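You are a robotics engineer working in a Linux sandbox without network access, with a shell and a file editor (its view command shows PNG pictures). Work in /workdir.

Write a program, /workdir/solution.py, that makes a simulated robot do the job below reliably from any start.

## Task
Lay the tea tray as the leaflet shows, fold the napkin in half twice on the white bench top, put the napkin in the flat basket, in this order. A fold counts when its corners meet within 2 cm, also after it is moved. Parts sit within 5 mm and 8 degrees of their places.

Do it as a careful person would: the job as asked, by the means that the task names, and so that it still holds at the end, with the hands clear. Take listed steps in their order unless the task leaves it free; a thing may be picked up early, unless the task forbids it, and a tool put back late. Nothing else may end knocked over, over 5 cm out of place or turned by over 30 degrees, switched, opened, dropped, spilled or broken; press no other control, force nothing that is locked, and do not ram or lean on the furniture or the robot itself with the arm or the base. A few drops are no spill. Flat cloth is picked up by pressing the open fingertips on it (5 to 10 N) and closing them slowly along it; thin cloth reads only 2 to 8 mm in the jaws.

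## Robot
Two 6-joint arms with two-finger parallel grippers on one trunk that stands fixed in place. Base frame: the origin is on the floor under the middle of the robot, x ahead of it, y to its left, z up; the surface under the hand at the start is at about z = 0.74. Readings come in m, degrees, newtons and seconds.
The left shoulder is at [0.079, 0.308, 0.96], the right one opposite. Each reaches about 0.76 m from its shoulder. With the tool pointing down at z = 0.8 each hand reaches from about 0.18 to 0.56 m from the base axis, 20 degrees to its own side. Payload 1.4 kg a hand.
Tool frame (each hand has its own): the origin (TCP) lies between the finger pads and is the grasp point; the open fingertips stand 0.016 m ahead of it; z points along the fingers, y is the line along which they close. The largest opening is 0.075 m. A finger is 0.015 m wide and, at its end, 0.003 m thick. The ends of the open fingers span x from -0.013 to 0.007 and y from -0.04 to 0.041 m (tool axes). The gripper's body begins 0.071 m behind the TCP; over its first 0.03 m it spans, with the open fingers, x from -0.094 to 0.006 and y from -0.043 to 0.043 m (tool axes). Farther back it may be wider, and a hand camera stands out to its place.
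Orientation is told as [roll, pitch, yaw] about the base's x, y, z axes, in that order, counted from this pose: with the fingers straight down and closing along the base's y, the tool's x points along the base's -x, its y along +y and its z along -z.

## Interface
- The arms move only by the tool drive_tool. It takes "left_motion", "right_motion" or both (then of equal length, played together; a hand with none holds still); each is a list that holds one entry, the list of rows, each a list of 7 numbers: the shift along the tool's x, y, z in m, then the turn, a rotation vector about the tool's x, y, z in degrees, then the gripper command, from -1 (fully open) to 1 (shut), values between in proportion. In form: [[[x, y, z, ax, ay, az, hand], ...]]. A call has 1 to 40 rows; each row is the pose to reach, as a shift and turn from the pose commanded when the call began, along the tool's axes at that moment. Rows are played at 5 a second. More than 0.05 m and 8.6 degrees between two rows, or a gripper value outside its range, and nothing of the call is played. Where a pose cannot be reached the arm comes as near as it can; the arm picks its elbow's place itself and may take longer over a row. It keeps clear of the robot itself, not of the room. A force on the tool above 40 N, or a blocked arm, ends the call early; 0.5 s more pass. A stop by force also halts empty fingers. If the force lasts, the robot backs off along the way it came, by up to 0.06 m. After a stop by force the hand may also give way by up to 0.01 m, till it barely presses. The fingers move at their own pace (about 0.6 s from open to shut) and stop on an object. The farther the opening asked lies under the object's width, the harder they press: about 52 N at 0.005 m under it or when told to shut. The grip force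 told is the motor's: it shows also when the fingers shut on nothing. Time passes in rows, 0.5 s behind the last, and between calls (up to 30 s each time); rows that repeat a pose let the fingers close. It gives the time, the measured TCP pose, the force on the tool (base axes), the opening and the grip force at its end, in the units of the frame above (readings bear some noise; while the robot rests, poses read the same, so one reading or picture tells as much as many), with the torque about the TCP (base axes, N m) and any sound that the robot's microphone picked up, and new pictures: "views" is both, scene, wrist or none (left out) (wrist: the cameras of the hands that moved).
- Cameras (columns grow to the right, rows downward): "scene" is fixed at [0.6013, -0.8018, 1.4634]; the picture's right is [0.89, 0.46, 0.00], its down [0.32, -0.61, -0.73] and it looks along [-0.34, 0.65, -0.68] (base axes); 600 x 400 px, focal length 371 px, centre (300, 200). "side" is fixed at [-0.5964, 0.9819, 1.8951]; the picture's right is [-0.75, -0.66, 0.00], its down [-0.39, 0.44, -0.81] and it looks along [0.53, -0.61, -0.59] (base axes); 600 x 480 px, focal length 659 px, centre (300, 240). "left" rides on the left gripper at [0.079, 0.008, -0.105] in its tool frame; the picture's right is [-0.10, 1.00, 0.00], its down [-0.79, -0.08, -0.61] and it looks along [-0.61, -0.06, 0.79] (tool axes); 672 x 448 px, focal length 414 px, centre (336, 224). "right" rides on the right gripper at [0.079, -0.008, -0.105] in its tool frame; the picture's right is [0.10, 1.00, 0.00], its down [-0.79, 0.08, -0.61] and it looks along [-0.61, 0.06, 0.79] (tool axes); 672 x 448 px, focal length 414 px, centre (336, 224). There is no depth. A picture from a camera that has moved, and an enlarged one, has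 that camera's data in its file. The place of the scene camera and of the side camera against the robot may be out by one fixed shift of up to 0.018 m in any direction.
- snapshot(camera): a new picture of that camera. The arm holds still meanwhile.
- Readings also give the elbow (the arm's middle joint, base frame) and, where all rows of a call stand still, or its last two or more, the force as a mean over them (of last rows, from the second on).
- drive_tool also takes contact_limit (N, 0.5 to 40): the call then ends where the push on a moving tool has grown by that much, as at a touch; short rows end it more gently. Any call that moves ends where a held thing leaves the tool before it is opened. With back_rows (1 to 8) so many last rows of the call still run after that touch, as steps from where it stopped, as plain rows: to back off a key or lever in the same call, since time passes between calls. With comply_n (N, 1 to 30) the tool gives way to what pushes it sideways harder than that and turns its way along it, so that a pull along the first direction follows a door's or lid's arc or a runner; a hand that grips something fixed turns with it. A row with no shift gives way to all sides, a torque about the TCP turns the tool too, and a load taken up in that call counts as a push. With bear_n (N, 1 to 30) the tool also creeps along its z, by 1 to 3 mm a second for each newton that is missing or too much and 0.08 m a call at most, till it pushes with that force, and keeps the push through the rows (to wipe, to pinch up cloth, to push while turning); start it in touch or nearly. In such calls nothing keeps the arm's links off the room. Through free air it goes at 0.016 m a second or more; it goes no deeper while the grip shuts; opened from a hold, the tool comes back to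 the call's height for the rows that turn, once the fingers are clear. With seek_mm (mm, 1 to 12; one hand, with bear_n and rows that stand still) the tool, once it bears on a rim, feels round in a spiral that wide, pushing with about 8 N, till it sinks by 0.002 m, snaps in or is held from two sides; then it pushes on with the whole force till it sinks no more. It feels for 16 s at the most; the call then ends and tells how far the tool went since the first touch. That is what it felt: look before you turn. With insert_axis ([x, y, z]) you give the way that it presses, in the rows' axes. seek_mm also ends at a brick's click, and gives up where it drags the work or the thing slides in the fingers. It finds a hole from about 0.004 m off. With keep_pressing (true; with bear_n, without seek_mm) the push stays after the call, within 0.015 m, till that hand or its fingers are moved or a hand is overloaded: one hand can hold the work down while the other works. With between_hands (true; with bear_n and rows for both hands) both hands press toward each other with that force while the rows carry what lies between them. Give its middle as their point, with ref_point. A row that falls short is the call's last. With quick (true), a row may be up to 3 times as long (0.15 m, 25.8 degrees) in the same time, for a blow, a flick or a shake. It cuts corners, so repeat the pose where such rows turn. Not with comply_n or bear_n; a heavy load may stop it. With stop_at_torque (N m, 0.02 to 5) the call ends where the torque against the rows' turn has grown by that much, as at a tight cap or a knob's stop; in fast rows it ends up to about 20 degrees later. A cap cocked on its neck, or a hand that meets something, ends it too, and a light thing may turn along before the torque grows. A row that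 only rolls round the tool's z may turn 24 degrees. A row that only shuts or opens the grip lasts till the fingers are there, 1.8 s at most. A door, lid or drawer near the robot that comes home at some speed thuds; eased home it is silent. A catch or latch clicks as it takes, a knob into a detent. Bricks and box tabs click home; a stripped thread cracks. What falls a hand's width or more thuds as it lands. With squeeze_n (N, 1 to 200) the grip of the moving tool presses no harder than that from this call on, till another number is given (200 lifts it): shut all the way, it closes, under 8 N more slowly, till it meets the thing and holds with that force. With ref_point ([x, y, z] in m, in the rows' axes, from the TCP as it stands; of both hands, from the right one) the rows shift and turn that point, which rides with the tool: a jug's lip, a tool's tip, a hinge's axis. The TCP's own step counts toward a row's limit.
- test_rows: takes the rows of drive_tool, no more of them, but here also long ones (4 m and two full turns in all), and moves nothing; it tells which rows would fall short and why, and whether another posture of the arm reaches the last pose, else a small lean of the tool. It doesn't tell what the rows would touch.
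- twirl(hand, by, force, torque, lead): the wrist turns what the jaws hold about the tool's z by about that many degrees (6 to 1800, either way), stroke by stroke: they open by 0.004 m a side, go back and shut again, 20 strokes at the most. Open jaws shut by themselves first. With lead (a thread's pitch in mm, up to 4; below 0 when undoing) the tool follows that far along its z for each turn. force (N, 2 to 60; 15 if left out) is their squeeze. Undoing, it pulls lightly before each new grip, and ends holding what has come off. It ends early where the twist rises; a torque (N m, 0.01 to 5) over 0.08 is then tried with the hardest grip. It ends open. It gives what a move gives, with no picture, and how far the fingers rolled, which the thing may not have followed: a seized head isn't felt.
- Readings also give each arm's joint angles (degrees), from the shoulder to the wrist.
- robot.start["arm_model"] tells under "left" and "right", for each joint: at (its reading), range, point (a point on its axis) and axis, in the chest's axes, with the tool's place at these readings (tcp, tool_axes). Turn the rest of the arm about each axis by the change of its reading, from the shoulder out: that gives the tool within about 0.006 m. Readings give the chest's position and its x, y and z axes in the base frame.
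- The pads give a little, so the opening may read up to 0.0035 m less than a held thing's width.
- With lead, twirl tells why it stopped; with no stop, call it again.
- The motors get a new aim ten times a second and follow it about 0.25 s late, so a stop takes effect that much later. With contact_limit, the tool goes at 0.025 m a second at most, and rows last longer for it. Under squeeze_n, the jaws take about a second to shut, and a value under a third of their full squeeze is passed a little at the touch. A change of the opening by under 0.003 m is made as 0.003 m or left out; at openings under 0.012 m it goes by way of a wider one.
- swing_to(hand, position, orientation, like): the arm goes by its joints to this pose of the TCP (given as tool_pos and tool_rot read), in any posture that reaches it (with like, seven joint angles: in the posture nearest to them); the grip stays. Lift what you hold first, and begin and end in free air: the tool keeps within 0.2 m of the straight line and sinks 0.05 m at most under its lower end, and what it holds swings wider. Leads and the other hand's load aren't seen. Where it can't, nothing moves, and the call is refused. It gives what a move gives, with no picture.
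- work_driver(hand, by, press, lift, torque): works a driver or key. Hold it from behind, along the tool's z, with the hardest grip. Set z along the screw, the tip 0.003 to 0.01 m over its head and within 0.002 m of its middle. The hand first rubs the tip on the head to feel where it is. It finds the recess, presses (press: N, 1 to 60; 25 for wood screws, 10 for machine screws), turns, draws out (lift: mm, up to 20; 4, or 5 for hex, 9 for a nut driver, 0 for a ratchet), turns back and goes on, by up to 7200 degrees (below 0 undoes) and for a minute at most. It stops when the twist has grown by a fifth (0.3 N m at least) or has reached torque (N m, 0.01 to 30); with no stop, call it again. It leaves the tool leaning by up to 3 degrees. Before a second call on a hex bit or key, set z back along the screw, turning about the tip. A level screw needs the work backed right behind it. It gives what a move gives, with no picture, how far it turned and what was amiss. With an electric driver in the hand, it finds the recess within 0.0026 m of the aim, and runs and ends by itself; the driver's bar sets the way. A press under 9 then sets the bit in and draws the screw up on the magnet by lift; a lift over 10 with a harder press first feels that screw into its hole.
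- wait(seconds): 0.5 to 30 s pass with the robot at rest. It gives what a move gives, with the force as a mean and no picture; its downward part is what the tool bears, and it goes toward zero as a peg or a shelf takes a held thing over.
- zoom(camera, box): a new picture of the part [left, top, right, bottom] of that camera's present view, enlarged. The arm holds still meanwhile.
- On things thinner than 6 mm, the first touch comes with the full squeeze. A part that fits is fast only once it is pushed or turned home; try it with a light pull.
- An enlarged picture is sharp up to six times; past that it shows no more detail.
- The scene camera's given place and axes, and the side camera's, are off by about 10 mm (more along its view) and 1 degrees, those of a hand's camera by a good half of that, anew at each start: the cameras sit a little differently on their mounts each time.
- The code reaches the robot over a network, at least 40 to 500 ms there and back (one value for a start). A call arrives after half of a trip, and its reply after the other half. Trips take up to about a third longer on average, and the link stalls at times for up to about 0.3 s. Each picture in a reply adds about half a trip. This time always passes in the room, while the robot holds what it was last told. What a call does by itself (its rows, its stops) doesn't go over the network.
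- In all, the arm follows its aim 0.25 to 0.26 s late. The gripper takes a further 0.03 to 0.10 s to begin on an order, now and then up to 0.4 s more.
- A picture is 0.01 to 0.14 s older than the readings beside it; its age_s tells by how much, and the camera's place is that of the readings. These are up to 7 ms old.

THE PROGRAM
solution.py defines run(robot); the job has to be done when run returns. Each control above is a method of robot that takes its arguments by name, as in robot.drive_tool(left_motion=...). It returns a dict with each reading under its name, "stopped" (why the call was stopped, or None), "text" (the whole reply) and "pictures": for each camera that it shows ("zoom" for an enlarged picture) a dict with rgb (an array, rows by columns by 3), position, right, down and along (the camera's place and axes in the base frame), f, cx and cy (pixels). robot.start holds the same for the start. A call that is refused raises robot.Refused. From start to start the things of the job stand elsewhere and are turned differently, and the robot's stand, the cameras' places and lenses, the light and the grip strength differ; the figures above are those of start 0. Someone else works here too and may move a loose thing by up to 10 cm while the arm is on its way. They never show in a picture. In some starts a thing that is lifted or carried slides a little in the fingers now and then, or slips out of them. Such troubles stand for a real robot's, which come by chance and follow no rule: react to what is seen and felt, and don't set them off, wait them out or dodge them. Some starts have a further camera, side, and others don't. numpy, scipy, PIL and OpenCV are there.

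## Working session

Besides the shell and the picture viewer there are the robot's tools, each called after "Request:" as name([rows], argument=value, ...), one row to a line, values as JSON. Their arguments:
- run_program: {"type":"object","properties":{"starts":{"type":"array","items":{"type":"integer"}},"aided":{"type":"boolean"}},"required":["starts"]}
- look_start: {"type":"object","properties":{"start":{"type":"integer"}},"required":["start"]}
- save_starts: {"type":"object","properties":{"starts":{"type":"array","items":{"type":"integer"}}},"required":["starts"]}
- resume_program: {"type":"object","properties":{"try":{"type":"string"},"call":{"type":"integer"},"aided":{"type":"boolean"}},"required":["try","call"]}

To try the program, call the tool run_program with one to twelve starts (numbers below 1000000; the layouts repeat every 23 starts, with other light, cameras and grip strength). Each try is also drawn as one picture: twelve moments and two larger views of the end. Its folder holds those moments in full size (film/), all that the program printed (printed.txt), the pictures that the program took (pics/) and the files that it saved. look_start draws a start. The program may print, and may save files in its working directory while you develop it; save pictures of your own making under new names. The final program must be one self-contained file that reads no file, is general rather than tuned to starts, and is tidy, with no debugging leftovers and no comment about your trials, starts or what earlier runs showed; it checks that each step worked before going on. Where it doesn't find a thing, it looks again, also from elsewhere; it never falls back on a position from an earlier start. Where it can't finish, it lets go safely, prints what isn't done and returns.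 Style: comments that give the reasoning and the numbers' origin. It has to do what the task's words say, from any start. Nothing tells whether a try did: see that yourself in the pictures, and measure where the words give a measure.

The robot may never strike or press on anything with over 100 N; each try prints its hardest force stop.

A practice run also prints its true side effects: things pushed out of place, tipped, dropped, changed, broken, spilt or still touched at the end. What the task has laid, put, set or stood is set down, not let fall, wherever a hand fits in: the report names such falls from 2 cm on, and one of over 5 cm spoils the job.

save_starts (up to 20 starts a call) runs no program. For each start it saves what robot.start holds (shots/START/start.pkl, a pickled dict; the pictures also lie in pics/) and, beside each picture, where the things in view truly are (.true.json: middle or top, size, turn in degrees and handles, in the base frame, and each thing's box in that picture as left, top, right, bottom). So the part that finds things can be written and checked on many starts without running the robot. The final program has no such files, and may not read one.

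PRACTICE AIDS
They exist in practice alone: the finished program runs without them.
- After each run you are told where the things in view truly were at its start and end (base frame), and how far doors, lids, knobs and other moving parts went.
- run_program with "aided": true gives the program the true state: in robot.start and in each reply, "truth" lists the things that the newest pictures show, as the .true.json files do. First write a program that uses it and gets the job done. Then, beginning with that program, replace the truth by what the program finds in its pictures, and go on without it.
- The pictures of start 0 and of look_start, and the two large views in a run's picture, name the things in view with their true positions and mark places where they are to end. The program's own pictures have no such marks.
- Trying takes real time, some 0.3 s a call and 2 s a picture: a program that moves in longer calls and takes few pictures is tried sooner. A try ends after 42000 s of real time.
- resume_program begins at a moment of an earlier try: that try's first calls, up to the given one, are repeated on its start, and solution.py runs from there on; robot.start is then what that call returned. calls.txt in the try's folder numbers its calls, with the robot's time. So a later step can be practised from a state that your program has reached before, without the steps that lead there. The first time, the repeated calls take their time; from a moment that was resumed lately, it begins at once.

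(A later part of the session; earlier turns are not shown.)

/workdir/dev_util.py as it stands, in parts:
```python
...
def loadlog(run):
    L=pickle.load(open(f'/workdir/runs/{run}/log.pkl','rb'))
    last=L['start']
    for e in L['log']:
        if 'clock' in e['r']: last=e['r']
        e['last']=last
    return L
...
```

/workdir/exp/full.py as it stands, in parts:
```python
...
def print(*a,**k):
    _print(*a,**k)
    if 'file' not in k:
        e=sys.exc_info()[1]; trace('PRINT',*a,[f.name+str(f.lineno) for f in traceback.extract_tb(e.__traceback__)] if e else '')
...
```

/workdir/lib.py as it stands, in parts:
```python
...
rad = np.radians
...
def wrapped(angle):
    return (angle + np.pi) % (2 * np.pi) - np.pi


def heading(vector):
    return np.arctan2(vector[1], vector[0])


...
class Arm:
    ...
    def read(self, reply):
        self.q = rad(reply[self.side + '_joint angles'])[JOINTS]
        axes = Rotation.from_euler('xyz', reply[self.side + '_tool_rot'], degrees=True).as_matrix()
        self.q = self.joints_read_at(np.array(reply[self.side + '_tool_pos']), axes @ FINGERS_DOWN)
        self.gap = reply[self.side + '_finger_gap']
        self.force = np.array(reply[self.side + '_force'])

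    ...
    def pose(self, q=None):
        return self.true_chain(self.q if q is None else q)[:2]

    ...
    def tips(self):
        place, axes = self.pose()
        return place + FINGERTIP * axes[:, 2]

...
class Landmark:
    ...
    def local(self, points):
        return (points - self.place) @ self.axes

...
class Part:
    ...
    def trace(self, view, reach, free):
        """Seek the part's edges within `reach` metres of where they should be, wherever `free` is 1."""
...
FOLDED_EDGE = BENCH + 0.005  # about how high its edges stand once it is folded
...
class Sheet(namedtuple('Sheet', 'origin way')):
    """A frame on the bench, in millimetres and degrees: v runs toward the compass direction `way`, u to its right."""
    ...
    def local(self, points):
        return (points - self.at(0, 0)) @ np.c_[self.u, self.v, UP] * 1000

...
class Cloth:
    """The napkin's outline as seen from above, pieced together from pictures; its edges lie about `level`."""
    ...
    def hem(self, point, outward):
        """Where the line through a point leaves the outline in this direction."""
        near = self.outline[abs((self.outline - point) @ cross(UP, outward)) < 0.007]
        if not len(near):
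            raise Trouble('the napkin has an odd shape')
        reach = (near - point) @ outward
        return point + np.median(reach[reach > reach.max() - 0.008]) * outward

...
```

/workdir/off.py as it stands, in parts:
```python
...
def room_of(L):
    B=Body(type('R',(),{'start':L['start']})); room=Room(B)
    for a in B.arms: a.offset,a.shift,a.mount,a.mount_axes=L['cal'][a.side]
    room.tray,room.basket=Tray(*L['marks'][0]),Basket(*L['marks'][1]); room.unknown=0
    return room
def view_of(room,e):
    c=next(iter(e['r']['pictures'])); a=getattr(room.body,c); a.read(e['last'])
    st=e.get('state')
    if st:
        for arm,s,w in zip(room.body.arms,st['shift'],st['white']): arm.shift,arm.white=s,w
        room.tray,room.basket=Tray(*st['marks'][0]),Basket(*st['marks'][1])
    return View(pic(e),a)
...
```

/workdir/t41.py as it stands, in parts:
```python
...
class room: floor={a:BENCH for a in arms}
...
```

```bash
cd /workdir; cat src/*.py > lib.py; cat off.py; cat > t158.py <<'E'
from off import *
import sys,glob
for d in sorted(sum([glob.glob(f'runs/{r}_start*') for r in sys.argv[1:]],[])):
    d=d[5:]
    try: L=loadlog(d); room=room_of(L)
    except Exception as e: continue
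    arm=room.body.right
    T=[l.split() for l in open(f'runs/{d}/trace.txt')]
    for i,l in enumerate(T[:-1]):
        if len(l)>1 and l[1]=='strip' and T[i+1][1]=='slow':
            n=int(T[i+1][0]); e=[e for e in L['log'][:n] if e['r'].get('pictures')][-1]
            v=view_of(room,e); arm.read(e['last']); hov=arm.tips(); arm.read(L['log'][n-1]['r']); t=arm.tips(); A=arm.pose()[1]
            way=rad(float([x for x in T[:i] if x[1]=='CLOTH'][-1][4])); fr=Sheet(t,way)
            c=Cloth(room,[v],FOLDED_EDGE); h=c.hem(t,-fr.v); s=c.sure[np.linalg.norm(c.outline-h,axis=1)<.008].mean()
            l2=c.hem(t+.02*fr.v,-fr.u); s2=c.sure[np.linalg.norm(c.outline-l2,axis=1)<.008].mean()
            tr=[np.array(x['corners']) for x in e['r']['truth'] if x['name']=='napkin']
            C=fr.local(tr[0]) if tr else np.zeros((1,3)); C=C[np.linalg.norm(C,axis=1).argmin()]
            nxt=[' '.join(x[1:6]) for x in T[i:i+14] if x[1] in('down',)]
            print(d,'gap',T[i+1][2],'depth %.0f sure %.1f'%(-fr.local(h)[1],s),'left %.0f sure %.1f'%(-fr.local(l2)[0],s2),'true corner',C.round(),'hover',fr.local(hov).round(),'way %.0f'%np.degrees(wrapped(2*(heading(A[:,1])-way))/2),*nxt[:1])
E
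python3 t158.py 049 050 051
```

```text
# offline: rooms and views from logs
import lib, numpy as np, cv2, glob
from lib import *
from dev_util import loadlog, pic, sheet
lib.trace=lambda *a:None
ORDER=[2,1,0,3]
def room_of(L):
    B=Body(type('R',(),{'start':L['start']})); room=Room(B)
    for a in B.arms: a.offset,a.shift,a.mount,a.mount_axes=L['cal'][a.side]
    room.tray,room.basket=Tray(*L['marks'][0]),Basket(*L['marks'][1]); room.unknown=0
    return room
def view_of(room,e):
    c=next(iter(e['r']['pictures'])); a=getattr(room.body,c); a.read(e['last'])
    st=e.get('state')
    if st:
        for arm,s,w in zip(room.body.arms,st['shift'],st['white']): arm.shift,arm.white=s,w
        room.tray,room.basket=Tray(*st['marks'][0]),Basket(*st['marks'][1])
    return View(pic(e),a)
def corners(e):
    for r in (e['r'],e['last']):
        for t in r.get('truth',[]):
            if t['name']=='napkin': return np.array(t['own_corners'])[ORDER]
def rect(view,frame,z,half=110,step=.4):
    u,v=np.meshgrid(np.arange(-half,half,step),np.arange(half,-half,-step))
    P=frame.at(u[...,None],v[...,None],z); return sample(view.colour.astype(np.float32),view.pixels(P))
def show(im): return np.ascontiguousarray((255*np.clip(im,0,1)**.6).astype(np.uint8))
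050_start209 gap 2.0 depth 11 sure 1.0 left 19 sure 0.0 true corner [-12. -16.  12.] hover [ -1. -20.  51.] way -0 down [-9,-1,-12] [-9,2,-11] [8,5,11] [10,-6,12]
050_start210 gap 0.0 depth 8 sure 1.0 left 21 sure 0.6 true corner [ -8. -10.  11.] hover [ -8. -18.  47.] way -20
050_start210 gap 0.0 depth 15 sure 1.0 left 20 sure 0.1 true corner [ -7. -11.   1.] hover [ -4. -24.  47.] way -20
050_start210 gap 9.4 depth 17 sure 1.0 left 17 sure 0.0 true corner [ -6. -13.   2.] hover [  1. -21.  47.] way 0 down [-15,-60,-14] [-35,77,-14] [-29,76,14] [79,-93,15]
050_start211 gap 2.2 depth 9 sure nan left 17 sure nan true corner [ -8. -15.  14.] hover [ -7. -23.  40.] way -21
050_start211 gap 0.0 depth 18 sure nan left 12 sure nan true corner [ 17. -22.  17.] hover [  2. -23.  46.] way -4
050_start211 gap 0.0 depth 19 sure 1.0 left 15 sure 0.0 true corner [ 14. -22.  15.] hover [  1. -22.  44.] way -5
050_start211 gap 0.0 depth 25 sure 1.0 left 16 sure 0.0 true corner [ 16. -29.  12.] hover [  2. -24.  45.] way -3
050_start212 gap 1.9 depth 7 sure 1.0 left 18 sure 0.0 true corner [ -8. -10.  12.] hover [  4. -20.  48.] way -1 down [1,1,-14] [-4,1,-13] [0,5,13] [3,-6,15]
050_start230 gap 2.1 depth 8 sure 1.0 left 19 sure 0.2 true corner [ -6. -10.  17.] hover [ -3. -18.  47.] way 1 down [-8,-1,-8] [3,-1,-7] [-5,1,9] [10,1,6]
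050_start232 gap 2.0 depth 9 sure 1.0 left 19 sure 0.2 true corner [-10. -14.  11.] hover [ -1. -18.  50.] way 0 down [-3,-1,-12] [-9,0,-11] [5,5,11] [6,-5,11]
050_start235 gap 1.9 depth 9 sure 1.0 left 24 sure 0.0 true corner [-13. -12.  11.] hover [ -7. -18.  52.] way -0 down [5,-1,-11] [-5,-1,-8] [-2,6,9] [3,-3,11]
050_start239 gap 2.0 depth 9 sure 1.0 left 19 sure 0.0 true corner [ -9. -11.  11.] hover [  0. -19.  48.] way 0 down [-5,0,-12] [-7,0,-10] [4,6,10] [7,-5,11]
050_start242 gap 2.0 depth 9 sure nan left 23 sure nan true corner [ -8. -10.  11.] hover [ -6. -15.  52.] way 1 down [5,0,-15] [-3,0,-13] [-3,5,14] [1,-4,15]
050_start245 gap 2.0 depth 10 sure 1.0 left 21 sure 0.0 true corner [-13. -14.  11.] hover [ -1. -22.  51.] way 1 down [0,0,-12] [-4,0,-10] [0,5,10] [4,-5,12]
050_start247 gap 2.2 depth 10 sure 1.0 left 21 sure 0.0 true corner [-14. -15.  10.] hover [ -1. -21.  50.] way -0 down [-1,3,-12] [-5,0,-11] [1,3,10] [5,-6,12]
050_start250 gap 2.0 depth 10 sure 1.0 left 19 sure 0.0 true corner [-13. -13.  11.] hover [  0. -20.  47.] way -0 down [-7,-2,-13] [-7,0,-11] [6,6,12] [8,-3,12]
051_start299 gap 2.2 depth 10 sure 1.0 left 19 sure 0.0 true corner [-12. -12.  11.] hover [ -2. -19.  49.] way -1 down [1,1,-14] [-4,3,-12] [-1,3,14] [5,-6,13]
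051_start300 gap 1.9 depth 9 sure nan left 20 sure nan true corner [ -8. -10.  11.] hover [ -2. -19.  49.] way 1 down [3,3,-13] [-5,3,-12] [-1,1,12] [2,-8,12]
051_start301 gap 2.0 depth 10 sure 1.0 left 18 sure 0.2 true corner [-11. -14.  12.] hover [ -2. -19.  51.] way 1 down [-6,-2,-12] [-11,1,-11] [8,6,10] [9,-5,12]
051_start304 gap 2.1 depth 9 sure 1.0 left 17 sure 0.0 true corner [-10. -15.  13.] hover [  1. -21.  46.] way -0 down [2,6,-10] [-5,4,-10] [1,1,9] [3,-11,12]
051_start306 gap 0.0 depth 13 sure 1.0 left 21 sure 0.1 true corner [-14. -13.  10.] hover [ -5. -19.  50.] way -0
051_start306 gap 0.0 depth 18 sure 1.0 left 16 sure 0.0 true corner [-11. -17.   5.] hover [  2. -25.  48.] way -1
051_start306 gap 0.0 depth 19 sure 1.0 left 19 sure 0.0 true corner [-14. -16.   1.] hover [ -1. -21.  48.] way -0
051_start306 gap 0.0 depth 23 sure 1.0 left 19 sure 0.0 true corner [-13. -20.   1.] hover [  0. -22.  49.] way 1
051_start310 gap 2.1 depth 9 sure 1.0 left 27 sure 0.0 true corner [-23. -12.   9.] hover [ -3. -19.  49.] way -0 down [-6,-3,-10] [-5,9,-9] [2,10,2] [9,-16,17]
051_start311 gap 2.0 depth 6 sure nan left 25 sure nan true corner [-11.  -7.  11.] hover [ -3. -17.  50.] way 1 down [-2,3,-10] [-2,2,-9] [-1,2,7] [5,-7,12]
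051_start312 gap 1.8 depth 13 sure 1.0 left 21 sure 0.0 true corner [-15. -12.   8.] hover [ -5. -20.  50.] way 0 down [-1,4,-12] [-5,2,-11] [2,3,11] [5,-9,12]
051_start313 gap 1.9 depth 10 sure 1.0 left 22 sure 0.2 true corner [-17. -16.  10.] hover [ -4. -19.  50.] way -0 down [-8,-6,-12] [-10,-1,-10] [9,9,11] [9,-2,11]
051_start315 gap 1.9 depth 12 sure 1.0 left 19 sure 0.2 true corner [-12. -14.  10.] hover [ -0. -21.  49.] way -1 down [-11,-4,-12] [-9,1,-9] [8,7,10] [11,-4,12]
051_start318 gap 2.1 depth 10 sure 1.0 left 20 sure 0.0 true corner [-11. -11.  12.] hover [  2. -20.  50.] way 10 down [-3,1,-12] [-5,2,-11] [3,3,11] [5,-6,12]
051_start319 gap 11.1 depth 18 sure 1.0 left 17 sure 0.0 true corner [-10. -20.  11.] hover [  1. -23.  49.] way -1 down [1,4,-19] [-6,4,-18] [6,8,15] [-2,-17,22]/workdir/t158.py:14: RuntimeWarning: Mean of empty slice.
  c=Cloth(room,[v],FOLDED_EDGE); h=c.hem(t,-fr.v); s=c.sure[np.linalg.norm(c.outline-h,axis=1)<.008].mean()
numpy/_core/_methods.py:144: RuntimeWarning: invalid value encountered in scalar divide
  ret = ret.dtype.type(ret / rcount)
/workdir/t158.py:15: RuntimeWarning: Mean of empty slice.
  l2=c.hem(t+.02*fr.v,-fr.u); s2=c.sure[np.linalg.norm(c.outline-l2,axis=1)<.008].mean()
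```

```bash
cd /workdir; for s in 310 319 313 299; do echo == $s; sed -n '/===== fold/,$p' runs/051_start$s/trace.txt | cut -c1-170; done
```

```text
== 310
442 ===== fold clock 875 real 2557
449 CLOTH [0.307,0.312] [0.382,0.001,0.74] -1 1.0
449 flat [154,150,1] [147,-154,1] [-156,-152,2] [-148,151,1] 74.9 74.6 125
449 SHEET [0.32,-0.019,0.74] 24 22.2
460 slow 2.1 2.1
462 pinched [152,128,1] [145,-129,1] [-157,-124,3] [-150,126,1] 1.8 1.8 
467 laid [304,154,2] [301,153,1] [-3,155,1] [2,149,2] 1.8 1.8 
476 CLOTH [0.155,0.306] [0.461,-0.126,0.74] 24 1.0
478 corners +1+1 r seen [-4,2] true [1,0,0] [4,1,-1] MAX 3
480 corners -1+1 r seen [6,2] true [-2,1,-1] [2,8,0] MAX 7
482 LANDMARK Basket [3.8,0.9,5.4] 0.5
482 SHEET [0.34,0.006,0.74] 32 11.5
482 strip [291,150,2] [288,149,1] [-15,151,1] [-11,145,2] 74.6 74.9 
493 slow 2.1
495 fin [280,148,1] [282,146,1] [1,170,50] [17,145,67] 74.6 2.1 
502 corner [280,148,1] [282,146,1] [0,169,49] [16,145,67] seen [0,158,56] off 7
507 slow 2.1
509 hang [26,81,17] [16,96,18] [12,162,300] [14,128,309] 1.8 2.1 
511 over [-83,85,18] [-84,97,21] [-98,160,305] [-95,127,313] 1.8 2.1 
512 drawn [-10,103,1] [-9,115,2] [109,164,200] [114,130,208] 1.8 2.1 
513 apex [-7,105,1] [-7,116,2] [135,164,145] [141,132,153] 1.8 2.1 
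517 lower [-4,106,1] [-2,118,2] [51,141,87] [57,107,96] seen [1,114,0] off 4
518 down [-6,-3,-10] [-5,9,-9] [2,10,2] [9,-16,17] at [3,109,11] MAX 38 1.8 2.1 
521 low [-3,-2,-6] [-2,10,-4] [-2,8,-3] [7,-16,12] at [-3,102,7] MAX 31 1.8 20.0 
529 CLOTH [0.161,0.15] [0.409,-0.026,0.74] 29 1.0
531 corners -1-1 r seen [16,34] true MAX 0
531 tuck 60 4 0
546 corners -1-1 r seen [14,30] true MAX 0
546 tuck 60 4 0
561 corners -1-1 r seen [13,22] true MAX 0
561 tuck 60 4 0
573 corners -1-1 r seen [12,16] true MAX 0
573 tuck 60 4 0
588 corners -1-1 r seen [14,18] true MAX 0
591 corners -1+1 l seen [9,28] true [6,7,-2] [4,-3,-2] [-2,-5,-2] [1,32,3] MAX 37
591 tuck 60 4 0
602 corners -1+1 l seen [1,-2] true [5,4,-2] [5,-3,-2] [-3,-3,-2] [-5,26,0] MAX 30
605 corners -1-1 r seen [12,16] true MAX 0
605 ===== away clock 1259 real 4554
607 LANDMARK Basket [5.6,0.8,5.6] 0.6
607 packet [4,2,-1] [4,9,-1] [-4,9,-1] [-4,-20,2] at [-15,126,2] MAX 30 74.9 74.9 151
626 slow 2.3
630 slow 2.9
634 slow 2.6
638 gripped [1,2,-1] [1,8,-1] [-6,6,-1] [4,-16,2] at [-3,130,2] MAX 25 74.9 2.3 
640 entry [2,0,-1] [7,-1,-1] [6,6,-1] [-15,-5,3] at [139,221,2] MAX 24 74.9 2.3 
642 in [2,3,-1] [5,1,-1] [4,7,-1] [-11,-10,3] at [41,70,6] MAX 23 74.9 2.3 
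646 LANDMARK Basket [3.,0.8,6.9] 0.3
648 CLOTH [0.15,0.155] [0.274,-0.3,0.74] 4 1.0
648 ===== even clock 1354 real 5278
650 corners -1-1 r seen [10,-2] true MAX 0
652 corners -1+1 r seen [16,10] true [-1,4,-2] [1,0,-2] [-5,1,-1] [9,16,2] MAX 20
652 tuck 42 4 0
667 corners -1+1 r seen [9,2] true [4,4,-2] [5,-1,-2] [-3,0,-2] [4,8,1] MAX 11
669 corners -1-1 r seen [10,-4] true MAX 0
669 PRINT All done. 
674 basket [-1,-1,-1] [4,-2,-1] [3,6,-1] [-5,-2,2] at [44,74,6] MAX 11 74.9 74.9 
674 ===== end clock 1399 real 5553
== 319
376 ===== fold clock 714 real 2206
383 CLOTH [0.311,0.304] [0.455,-0.141,0.74] 1 1.0
383 flat [154,150,1] [148,-152,1] [-153,-153,2] [-147,151,1] 75.1 75.1 124
383 SHEET [0.3,-0.033,0.74] 8 32.9
395 slow 1.9 1.9
397 pinched [154,126,1] [147,-131,1] [-156,-124,3] [-148,127,1] 1.9 1.9 
402 laid [304,153,2] [302,150,1] [0,156,1] [3,150,2] 1.9 1.9 
411 CLOTH [0.154,0.308] [0.407,-0.172,0.74] 7 1.0
413 corners +1+1 r seen [-4,0] true [-3,2,0] [-1,5,-1] MAX 3
415 corners -1+1 r seen [6,2] true [5,2,-1] [8,7,0] MAX 6
417 LANDMARK Basket [0.6,-1.9,5.9] -0.1
417 slide [300,151,2] [299,148,1] [-4,149,1] [-1,144,2] 75.1 74.8 
417 SHEET [0.34,-0.054,0.74] 24 9.5
428 slid [300,140,2] [297,138,1] [-5,139,1] [-2,133,2] 0.0 0.0 
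437 CLOTH [0.153,0.304] [0.471,-0.159,0.74] 23 1.0
437 SHEET [0.32,-0.108,0.74] 24 21.4
437 strip [297,151,2] [295,149,1] [-5,146,1] [-2,141,2] 75.1 75.1 
450 slow 11.1
451 slow 11.1
452 slow 11.1
453 slow 11.1
455 fin [286,143,1] [287,141,1] [-6,157,30] [1,138,51] 75.1 2.2 
461 corner [286,143,1] [287,141,1] [-6,157,31] [3,139,51] seen [-5,152,29] off 12
466 slow 1.9
468 hang [46,132,41] [42,128,38] [10,150,315] [6,124,326] 1.9 2.4 
470 over [-71,128,35] [-74,125,33] [-98,151,313] [-100,126,325] 1.9 2.4 
471 drawn [35,140,1] [29,139,2] [105,151,207] [100,126,217] 1.9 2.4 
472 apex [38,140,1] [31,139,2] [132,152,151] [127,126,161] 1.9 2.4 
474 lower [42,140,1] [35,139,2] [57,148,97] [53,122,106] seen [37,136,0] off 3
475 down [1,4,-19] [-6,4,-18] [6,8,15] [-2,-17,22] at [41,135,20] MAX 45 1.9 2.2 
478 low [4,6,-13] [-3,5,-11] [3,7,9] [-5,-18,16] at [34,124,14] MAX 39 1.9 20.5 
484 CLOTH [0.152,0.164] [0.398,-0.158,0.74] 18 1.0
486 corners -1-1 r seen [-6,0] true MAX 0
488 corners -1+1 r seen [1,0] true [36,-5,-2] [30,-4,-2] [0,1,-2] [4,16,-1] MAX 38
488 ===== away clock 999 real 3539
490 LANDMARK Basket [0.8,-1.7,3.1] 0.0
490 packet [19,7,0] [12,6,0] [-18,1,0] [-13,-14,1] at [2,147,1] MAX 38 75.1 75.1 136
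507 slow 1.9
511 slow 1.9
515 slow 1.9
519 gripped [19,5,0] [12,4,0] [-21,3,0] [-10,-11,1] at [5,149,1] MAX 39 75.1 1.6 
521 entry [7,-9,-1] [4,-3,-1] [-9,28,-1] [-1,-16,2] at [128,243,2] MAX 44 75.1 1.6 
523 in [6,-5,-9] [4,1,-8] [-7,24,20] [-4,-20,-4] at [64,72,14] MAX 50 75.1 1.6 
527 LANDMARK Basket [0.3,-0.5,4.4] 0.2
529 CLOTH [0.179,0.152] [0.314,-0.437,0.74] -1 1.0
529 ===== even clock 1088 real 4226
535 PRINT Trying again: the corners of the napkin are not to be seen. ['even_corners2922', 'view_corner2164']
541 LANDMARK Basket [0.2,-1.,4.1] -0.1
543 CLOTH [0.179,0.151] [0.314,-0.438,0.74] -1 0.97
549 PRINT Trying again: the corners of the napkin are not to be seen. ['even_corners2922', 'view_corner2164']
555 LANDMARK Basket [0.5,-1.2,4.4] -0.1
557 CLOTH [0.179,0.152] [0.314,-0.436,0.74] -2 0.97
563 PRINT Trying again: the corners of the napkin are not to be seen. ['even_corners2922', 'view_corner2164']
569 LANDMARK Basket [0.1,-1.4,4.] -0.1
571 CLOTH [0.178,0.151] [0.314,-0.439,0.74] 0 0.98
571 PRINT Giving up: the corners of the napkin are not seen to meet. ['run2985', 'g3097', 'check_folds2976']
571 PRINT Not done: evening the corners of the napkin. 
576 basket [6,-5,-9] [4,2,-8] [-7,22,20] [-3,-19,-4] at [64,72,14] MAX 47 75.1 74.8 
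576 ===== end clock 1154 real 4351
== 313
359 ===== fold clock 605 real 1961
366 CLOTH [0.306,0.312] [0.362,-0.049,0.74] -3 1.0
366 flat [153,149,1] [145,-155,1] [-157,-154,2] [-150,150,1] 74.9 74.9 125
366 SHEET [0.32,-0.001,0.74] 24 34.3
378 slow 2.2 2.2
380 pinched [152,125,1] [145,-132,1] [-157,-130,2] [-150,123,1] 1.9 1.9 
385 laid [306,148,2] [302,149,1] [-1,153,1] [4,148,2] 1.9 1.9 
392 CLOTH [0.155,0.306] [0.46,-0.106,0.74] 23 1.0
394 corners +1+1 r seen [-2,0] true [1,7,0] [5,7,-1] MAX 4
397 corners -1+1 l seen [7,2] true [-4,0,-1] [0,4,0] MAX 6
400 LANDMARK Basket [0.3,0.1,5.] 0.3
400 SHEET [0.34,-0.02,0.74] 24 13.0
400 strip [301,150,2] [297,150,1] [-6,149,1] [-1,145,2] 74.9 74.9 
411 slow 1.9
413 fin [294,148,2] [289,148,1] [1,160,42] [8,152,46] 74.9 1.9 
419 corner [294,148,2] [289,148,1] [1,160,43] [10,153,46] seen [4,154,47] off 3
424 slow 2.2
426 hang [15,111,15] [4,115,23] [8,156,301] [12,144,301] 1.9 1.9 
428 over [-83,117,19] [-92,118,27] [-100,155,307] [-96,144,306] 1.9 1.9 
429 drawn [-5,115,1] [-6,120,2] [104,155,196] [108,144,196] 1.9 1.9 
430 apex [-6,115,1] [-8,118,2] [132,156,143] [135,144,144] 1.9 1.9 
432 lower [-1,116,1] [-2,121,2] [55,153,87] [59,142,88] seen [3,123,0] off 6
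433 down [-8,-6,-12] [-10,-1,-10] [9,9,11] [9,-2,11] at [6,119,13] MAX 31 1.9 1.9 
436 low [-5,-5,-9] [-7,0,-7] [6,8,8] [7,-3,8] at [2,116,10] MAX 23 1.9 19.8 
442 CLOTH [0.164,0.154] [0.412,-0.059,0.74] 26 1.0
444 corners -1-1 r seen [-5,2] true MAX 0
446 corners -1+1 r seen [12,10] true [10,16,-2] [9,12,-1] [3,10,9] [13,17,13] MAX 15
446 tuck 50 4 0
461 corners -1+1 r seen [11,0] true [16,15,-2] [15,12,-1] [7,11,7] [17,14,18] MAX 20
463 corners -1-1 r seen [-4,2] true MAX 0
463 ===== away clock 836 real 3194
465 LANDMARK Basket [0.4,-1.1,6.1] -0.2
465 packet [2,-2,-8] [2,1,-7] [-7,2,2] [3,-1,13] at [11,151,9] MAX 20 74.9 74.6 152
483 slow 2.9
487 gripped [1,-2,-6] [1,1,-5] [-10,3,1] [8,-1,9] at [17,153,7] MAX 20 74.9 2.6 
489 entry [-2,1,-5] [1,0,-4] [4,10,0] [-2,-11,8] at [168,194,6] MAX 23 74.9 2.6 
491 in [-4,5,-1] [-3,4,-1] [2,11,-1] [5,-20,4] at [71,53,6] MAX 31 74.9 2.6 
495 LANDMARK Basket [0.8,-0.1,5.6] 0.1
497 CLOTH [0.158,0.161] [0.331,-0.335,0.74] 6 1.0
497 ===== even clock 901 real 3614
499 corners -1-1 r seen [12,18] true MAX 0
499 tuck 60 4 10
513 corners -1-1 r seen [8,10] true MAX 0
515 corners -1+1 r seen [22,0] true [6,10,-2] [7,8,-2] [1,3,-1] [23,3,6] MAX 23
515 tuck 10 8 0
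530 corners -1+1 r seen [19,-4] true [8,8,-2] [9,7,-2] [1,3,-2] [20,2,1] MAX 19
530 tuck 0 18 0
544 corners -1+1 r seen [19,-4] true [10,7,-2] [10,6,-1] [-1,4,-1] [17,4,3] MAX 18
544 tuck 0 18 0
556 corners -1+1 r seen [14,-6] true [10,8,-2] [7,7,-1] [-1,4,-1] [13,3,3] MAX 14
558 corners -1-1 r seen [4,12] true MAX 0
558 PRINT All done. 
563 basket [-3,-3,-2] [-1,0,-1] [2,9,-1] [2,-6,3] at [67,81,7] MAX 14 74.9 74.9 
563 ===== end clock 992 real 4219
== 299
406 ===== fold clock 666 real 2170
413 CLOTH [0.309,0.31] [0.38,-0.15,0.74] -1 1.0
413 flat [149,155,1] [145,-149,1] [-158,-151,2] [-153,153,1] 75.0 75.0 125
413 SHEET [0.3,0.008,0.74] 8 19.6
425 slow 2.2 2.2
427 pinched [149,131,1] [145,-127,1] [-158,-127,2] [-153,126,1] 1.9 1.9 
432 laid [298,157,2] [295,156,1] [-8,154,1] [-4,149,2] 1.9 1.9 
439 CLOTH [0.154,0.312] [0.403,-0.128,0.74] 8 0.98
441 corners +1+1 r seen [-2,0] true [0,-1,0] [3,1,-1] MAX 3
444 corners -1+1 l seen [7,2] true [-6,-1,-1] [-3,4,0] MAX 5
447 LANDMARK Basket [0.7,-2.1,4.5] 0.1
447 SHEET [0.32,-0.074,0.74] 32 10.8
447 strip [299,157,2] [296,155,1] [-6,150,1] [-3,146,2] 75.0 75.0 
458 slow 2.2
461 fin [292,153,2] [289,152,1] [1,164,41] [9,157,44] 75.0 2.2 
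468 corner [292,153,2] [289,152,1] [1,164,41] [10,156,44] seen [3,163,39] off 5
473 slow 2.2
475 hang [50,128,23] [31,133,28] [6,151,302] [11,140,303] 2.2 2.2 
477 over [-60,123,23] [-82,131,30] [-99,153,313] [-95,142,312] 2.2 2.2 
478 drawn [8,133,1] [4,134,3] [102,152,202] [106,141,202] 2.2 2.2 
479 apex [8,133,1] [4,135,2] [130,153,150] [134,143,149] 2.2 2.2 
481 lower [14,134,1] [9,136,2] [53,150,94] [58,140,94] seen [13,133,0] off 2
482 down [1,1,-14] [-4,3,-12] [-1,3,14] [5,-6,13] at [13,133,15] MAX 28 2.2 2.2 
485 low [1,2,-11] [-2,4,-9] [-2,2,10] [3,-8,9] at [12,128,12] MAX 22 2.2 20.1 
493 CLOTH [0.158,0.159] [0.407,-0.112,0.74] 29 1.0
495 corners -1-1 r seen [7,4] true MAX 0
497 corners -1+1 r seen [16,2] true [13,-1,-2] [8,-2,-1] [-1,-2,-1] [13,2,0] MAX 14
497 tuck 17 4 0
509 corners -1+1 r seen [9,0] true [12,-1,-2] [9,-2,-1] [1,-2,-1] [10,-1,1] MAX 11
511 corners -1-1 r seen [6,6] true MAX 0
511 ===== away clock 902 real 3328
513 LANDMARK Basket [0.6,-2.8,3.] -0.0
513 packet [4,0,-1] [1,0,0] [-7,0,0] [2,0,2] at [4,154,2] MAX 11 75.0 75.0 150
529 slow 3.1
533 gripped [3,0,-1] [0,0,0] [-8,0,0] [5,0,2] at [6,153,2] MAX 12 75.0 3.1 
535 entry [2,-2,-1] [2,0,0] [-1,8,0] [-2,-6,2] at [149,225,2] MAX 14 75.0 2.5 
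537 in [0,2,-1] [1,2,-1] [0,8,0] [-1,-11,1] at [71,64,6] MAX 19 75.0 2.5 
541 LANDMARK Basket [-0.3,-1.3,2.1] 0.1
545 CLOTH [0.146,0.161] [0.275,-0.455,0.74] 1 1.0
545 ===== even clock 966 real 3774
547 corners -1-1 r seen [13,0] true MAX 0
547 tuck 10 8 -10
562 corners -1-1 r seen [8,-2] true MAX 0
564 corners -1+1 r seen [17,0] true [6,-4,-2] [6,-5,-2] [-1,-3,-1] [15,-3,0] MAX 16
564 tuck 10 8 0
579 corners -1+1 r seen [16,-2] true [5,-4,-2] [5,-4,-1] [-2,-3,-1] [12,-4,0] MAX 14
579 tuck 3 15 0
594 corners -1+1 r seen [13,-2] true [4,-3,-2] [4,-2,-1] [-2,-1,-1] [11,-3,1] MAX 13
596 corners -1-1 r seen [7,4] true MAX 0
596 PRINT All done. 
601 basket [1,0,-1] [0,0,0] [-1,6,0] [1,-7,2] at [70,78,6] MAX 13 75.0 75.0 
601 ===== end clock 1038 real 4226
```

```bash
cd /workdir; ls runs | sed 's/_start.*//' | sort | uniq -c | tr '\n' ' '; cat > t159.py <<'E'
import glob,sys,re
for f in sorted(glob.glob('runs/*/trace.txt')):
    if f[5:8]<sys.argv[1]: continue
    T=[l.split() for l in open(f)]; st=None; k=0; out=[]
    for i,l in enumerate(T):
        if len(l)>5 and l[1]=='strip' and l[2][0]=='[': st=[eval(x) for x in l[2:6]]; k+=1
        if len(l)>5 and l[1]=='fin' and l[2][0]=='[' and st:
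            c=[eval(x) for x in l[2:6]]; out.append(f'a{k}:{c[2][1]-c[3][1]}({st[2][1]-st[3][1]})')
    if out: print(f[5:-10].replace('_start','/'),*out,end=' | ')
E
python3 t159.py 038
```

```text
      1 003       1 004       1 005       1 006       3 007       2 008       3 009       3 010       1 011      12 012       3 013      12 014      12 015       2 016      12 017      12 018       2 019       4 020       1 021       8 022       4 023       4 024       4 025       4 026       8 027      12 028      12 029      12 030       8 031       1 032      10 033      10 034      12 035      12 036      12 037      12 038      12 039      12 040       3 041      12 042      12 043      12 044      12 045      12 046      12 047      12 048      12 049      12 050      12 051 038/104 a1:4(3) | 038/107 a1:6(4) | 038/109 a1:7(7) | 038/111 a1:6(4) | 039/100 a1:6(2) | 039/101 a1:8(5) | 039/102 a1:7(5) | 039/103 a1:7(6) | 039/104 a1:8(4) | 039/106 a1:11(-42) | 039/108 a1:5(4) | 039/109 a1:7(7) a1:18(7) | 039/111 a1:7(2) | 039/112 a1:7(5) | 039/21 a1:8(4) a1:23(4) a1:24(4) | 040/100 a1:7(6) | 040/101 a1:6(5) | 040/102 a1:8(6) | 040/103 a1:7(6) | 040/104 a1:5(-1) | 040/106 a1:8(7) | 040/107 a1:9(9) | 040/108 a1:7(4) | 040/109 a1:7(6) | 040/111 a1:8(4) | 040/112 a1:7(7) | 040/21 a1:11(7) | 042/207 a1:5(8) | 042/209 a1:5(8) | 042/210 a1:8(5) | 042/211 a1:11(8) | 042/212 a1:5(6) | 043/100 a1:7(3) | 043/101 a1:4(5) | 043/102 a1:10(4) | 043/103 a1:8(6) | 043/104 a1:6(4) | 043/106 a1:7(6) | 043/107 a1:7(7) | 043/108 a1:6(3) | 043/109 a1:6(5) | 043/111 a1:5(3) | 043/112 a1:6(3) | 043/21 a1:8(5) | 044/230 a1:-6(-11) | 044/232 a1:11(7) | 044/235 a1:9(11) | 044/236 a1:9(8) | 044/239 a1:8(12) | 044/248 a1:13(3) | 044/250 a1:7(9) | 044/251 a1:17(8) a2:21(24) a3:64(42) | 045/210 a1:6(4) |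 045/211 a1:6(0) | 045/230 a1:6(7) | 045/232 a1:8(6) | 045/235 a1:7(4) | 045/239 a1:9(5) | 045/242 a1:16(4) | 045/245 a1:8(4) | 045/247 a1:6(6) | 045/250 a1:8(3) | 046/209 a1:9(2) | 046/210 a1:6(4) | 046/212 a1:7(4) | 046/230 a1:8(7) | 046/232 a1:9(3) | 046/235 a1:8(5) | 046/239 a1:7(5) | 046/242 a1:9(3) | 046/245 a1:7(3) | 046/247 a1:7(7) | 046/250 a1:7(2) | 047/211 a1:6(4) | 047/236 a1:5(1) | 047/239 a1:7(5) | 047/245 a1:8(5) | 047/247 a1:6(4) | 047/248 a1:5(5) | 047/251 a1:4(2) | 047/252 a1:6(4) | 047/254 a1:8(3) | 047/256 a1:8(2) | 047/261 a1:10(8) | 047/263 a1:8(3) | 048/209 a1:8(2) | 048/210 a1:6(3) | 048/211 a1:6(3) | 048/212 a1:7(4) | 048/230 a1:7(7) | 048/232 a1:7(4) | 048/235 a1:7(4) | 048/239 a1:7(4) | 048/242 a1:7(5) | 048/245 a1:7(5) | 048/247 a1:7(7) | 048/250 a1:7(2) | 049/209 a1:8(4) | 049/210 a1:7(3) | 049/211 a1:6(4) | 049/212 a1:7(3) | 049/230 a1:7(7) | 049/232 a1:6(3) | 049/235 a1:6(4) | 049/239 a1:8(7) | 049/242 a1:8(4) | 049/245 a1:7(3) | 049/247 a1:7(7) | 049/250 a1:6(3) | 050/209 a1:7(2) | 050/210 a3:31(8) | 050/211 a1:23(-2) | 050/212 a1:8(4) | 050/230 a1:1(-13) | 050/232 a1:8(1) | 050/235 a1:7(5) | 050/239 a1:8(5) | 050/242 a1:8(4) | 050/245 a1:7(3) | 050/247 a1:7(6) | 050/250 a1:6(2) | 051/299 a1:7(4) | 051/300 a1:8(5) | 051/301 a1:6(3) | 051/304 a1:8(3) | 051/310 a1:25(6) | 051/311 a1:7(6) | 051/312 a1:7(7) | 051/313 a1:8(4) | 051/315 a1:8(4) | 051/318 a1:4(3) | 051/319 a1:19(5) | 
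```

```bash
cd /workdir; ls old; diff -r old/src_049 old/src_050 | grep -v "^[<>] *$" | cut -c1-170 | head -220
```

```text
src_037
src_040
src_042
src_043
src_044
src_046
src_047
src_048
src_049
src_049b
src_050
src_050b
src_051
diff -r old/src_049/60_survey.py old/src_050/60_survey.py
37c37
< def sightings_of(landmark, views, turned=15):
---
> def sightings_of(landmark, views, turned=15, least=0.45):
43c43
<             if score > 0.45:
---
>             if score > least:
60a61,62
>     # The napkin may cover two thirds of the basket.
>     least = 0.45 if landmark is room.tray else 0.25
62c64
<         for sighting in sightings_of(landmark, [view.without(room.parts)], 40):
---
>         for sighting in sightings_of(landmark, [view.without(room.parts)], 40, least):
diff -r old/src_049/80_napkin.py old/src_050/80_napkin.py
133c133
<     """What a hand's camera shows of the napkin's outline must lie about where it was taken; gives how far off it lies."""
---
>     """What a hand's camera shows of the napkin's outline must lie about where it was taken."""
136,142c136
<     if len(near) < 60:
<         return np.zeros(3)
<     taken, shifts = cKDTree(room.cloth.outline), np.insert(grid_over([-0.024] * 2, [0.025] * 2, 0.001).reshape(-1, 2), 2, 0, axis=1)
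<     # One straight hem tells nothing along itself, so of shifts that fit alike the least is taken.
<     misfits = np.minimum(taken.query(near[::4] - shifts[:, None])[0], 0.008).mean(axis=1) + 0.02 * np.linalg.norm(shifts, axis=1)
<     trace('unmoved', len(near), np.percentile(taken.query(near)[0], 70).round(3), shifts[misfits.argmin()] * 1e3, misfits.min().round(4))
<     if np.percentile(taken.query(near)[0], 70) > 0.022:
---
>     if len(near) > 60 and np.percentile(cKDTree(room.cloth.outline).query(near)[0], 70) > 0.022:
144d137
<     return shifts[misfits.argmin()]
153a147,177
> def top_corner(view, corner, height):
>     """Where (u, v) the top layer's corner lies in a frame in the packet's open corner, or None.
>     Its hems do not show against the layers below, but the end of its first white stripe does, 30 mm from that corner.
>     """
>     vs, slopes = np.arange(-45, 15), np.arange(-0.36, 0.37, 0.04)
>     us = np.arange(22, 64)[:, None, None] + slopes[:, None] * (vs + 30)
>     white = ramp(view.colour[..., 2] / view.colour[..., 0], 0.7, 0.9)
>     # The stripe is 8 mm wide, with red on both sides.
>     sides, middles = ([sample(white, view.pixels(corner.at(us[..., None] + by, vs[:, None], height))) for by in (-reach, reach)]
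>                       for reach in (8, 1.5))
>     lines = np.minimum(*middles) - np.maximum(*sides)
>     scores = lines[..., :25].mean(axis=-1)
>     best = np.unravel_index(scores.argmax(), scores.shape)
>     end = 15 + (lines[best][15:] < 0.4).argmax()
>     return np.array([us[best][end] - 30, vs[end] + 30 * slopes[best[1]]]) if scores[best] > 0.6 else None
> def open_corner(room, floor):
>     """A frame in the far left corner of the packet, which lies `floor` mm over the bench, and the top layer's corner in it."""
>     outward = room.napkin.v - room.napkin.u
>     for view in looks_at(room, room.cloth.farthest(outward) - 0.025 * outward, (0, -35, 35), 0, 0.3, room.body.right):
>         cloth = Cloth(room, [view], BENCH + (floor + 3) / 1000)
>         index = (cloth.outline @ outward).argmax()
>         corner = Sheet(cloth.outline[index], room.napkin.way)
>         top = top_corner(view, corner, floor + 3)
>         if cloth.sure[index] and top is not None:
>             return corner, top
>     raise Trouble('the corners of the napkin are not to be seen')
diff -r old/src_049/85_folds.py old/src_050/85_folds.py
336c336
<     return Sheet(square.at(BITE_ALONG - 83, BITE_DEPTH - 83), square.way - rad(SLANT))
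---
>     return Sheet(square.at(BITE_ALONG - 83, BITE_DEPTH - 74), square.way - rad(SLANT))
410a411,460
>     was_moved(room, room.basket)
> # ---------------------------------------------------------------- evening the corners
> #
> # The top layer has the longest way round the crease and tends to come short of the others. So one fingertip
> # holds those by the band that shows, while the other one closes toward it and takes the top layer along.
> # In mm: the holding fingertip's place inside the outline, the opening, and the longest stroke that leaves no hump.
> TUCK_HOLD, TUCK_GAP, LONGEST_TUCK = 6, 55, 17
> def tuck(room, corner, top, floor):
>     """Slide the top layer's corner, at (u, v) in the corner's frame, toward that corner."""
>     slant = np.clip(np.degrees(np.arctan2(-top[1], top[0])) + 15, 30, 60)
>     line, stroke = Sheet(corner.origin, corner.way - rad(slant)), min(np.linalg.norm(top), LONGEST_TUCK)
>     station = Station(line.pinch(room.body.right, TUCK_HOLD + TUCK_GAP / 2, 0, floor + 2, 0, 0, 0, 0),
>                       ((), (10, -10, 20, -20, 30), (), (180, -180)), TUCK_GAP / 1000, lambda pinch: raised([pinch], 0.05))
>     stages = Planner(room).arrange([[station]]).stages
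>     if not stages:
>         raise Trouble('the hand does not reach the corners of the napkin')
>     pushes = lean_on(room, stages[0], station.gap, 8)
>     probe('down', corner)
>     # The jaws move by 3 mm at the least, and the hand goes half as far, so that the holding fingertip stays put.
>     count, end = int(stroke / 3.4), stages[0][0].shifted(-stroke / 2000 * line.u)
>     move(room, [[end]], rows=count, gaps={end.arm: station.gap - np.linspace(0, stroke / 1000, count + 1)[1:]}, pushes=pushes)
>     move(room, [[end]], rows=2, pushes=pushes)
>     probe('low', corner)
>     unpress(room, [end], pushes)
>     move(room, [raised([end], 0.05)], 0.008)
> def even_corners(room, floor):
>     """Tuck the top layer till its corner meets those below; gives whether they are seen within the task's 20 mm."""
>     short = np.inf
>     for tucks in range(5):
>         try:
>             corner, top = open_corner(room, floor)
>             short = np.linalg.norm(top)
>             probe('corners', corner, top)
>             # Under about 12 mm the holding fingertip finds no band to stand on.
>             if short < 12.5 + tucks or tucks == 4:
>                 break
>             tuck(room, corner, top, floor)
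>         except Trouble as trouble:
>             print(f'Trying again: {trouble}.')
>             back_off(room)
>             was_moved(room, room.basket)
>             find_napkin(room, FOLDED_EDGE)
>     return short < 20
diff -r old/src_049/90_run.py old/src_050/90_run.py
25a26
>     even_corners(room, 0)
29,30c30,36
<     # An edge may lean on the basket's wall.
<     work_napkin(room, stow, 2, lambda cloth: cloth.folds == 2 and abs(room.basket.local(cloth.outline)[:, :2]).max() < BASKET_HALF + 0.01)
---
>     # A crease that stands high shows beyond the basket's wall, so a part of the outline may lie outside.
>     work_napkin(room, stow, 2, lambda cloth: np.percentile(abs(room.basket.local(cloth.outline)[:, :2]).max(axis=1), 80) < BASKET_HALF + 0.005)
> def check_folds(room):
>     if not even_corners(room, 1000 * (BASKET_FLOOR - BENCH)):
>         raise Trouble('the corners of the napkin are not seen to meet')
36c42
<              (put_napkin_away, 'putting the napkin in the basket')]
---
>              (put_napkin_away, 'putting the napkin in the basket'), (check_folds, 'evening the corners of the napkin')]
```

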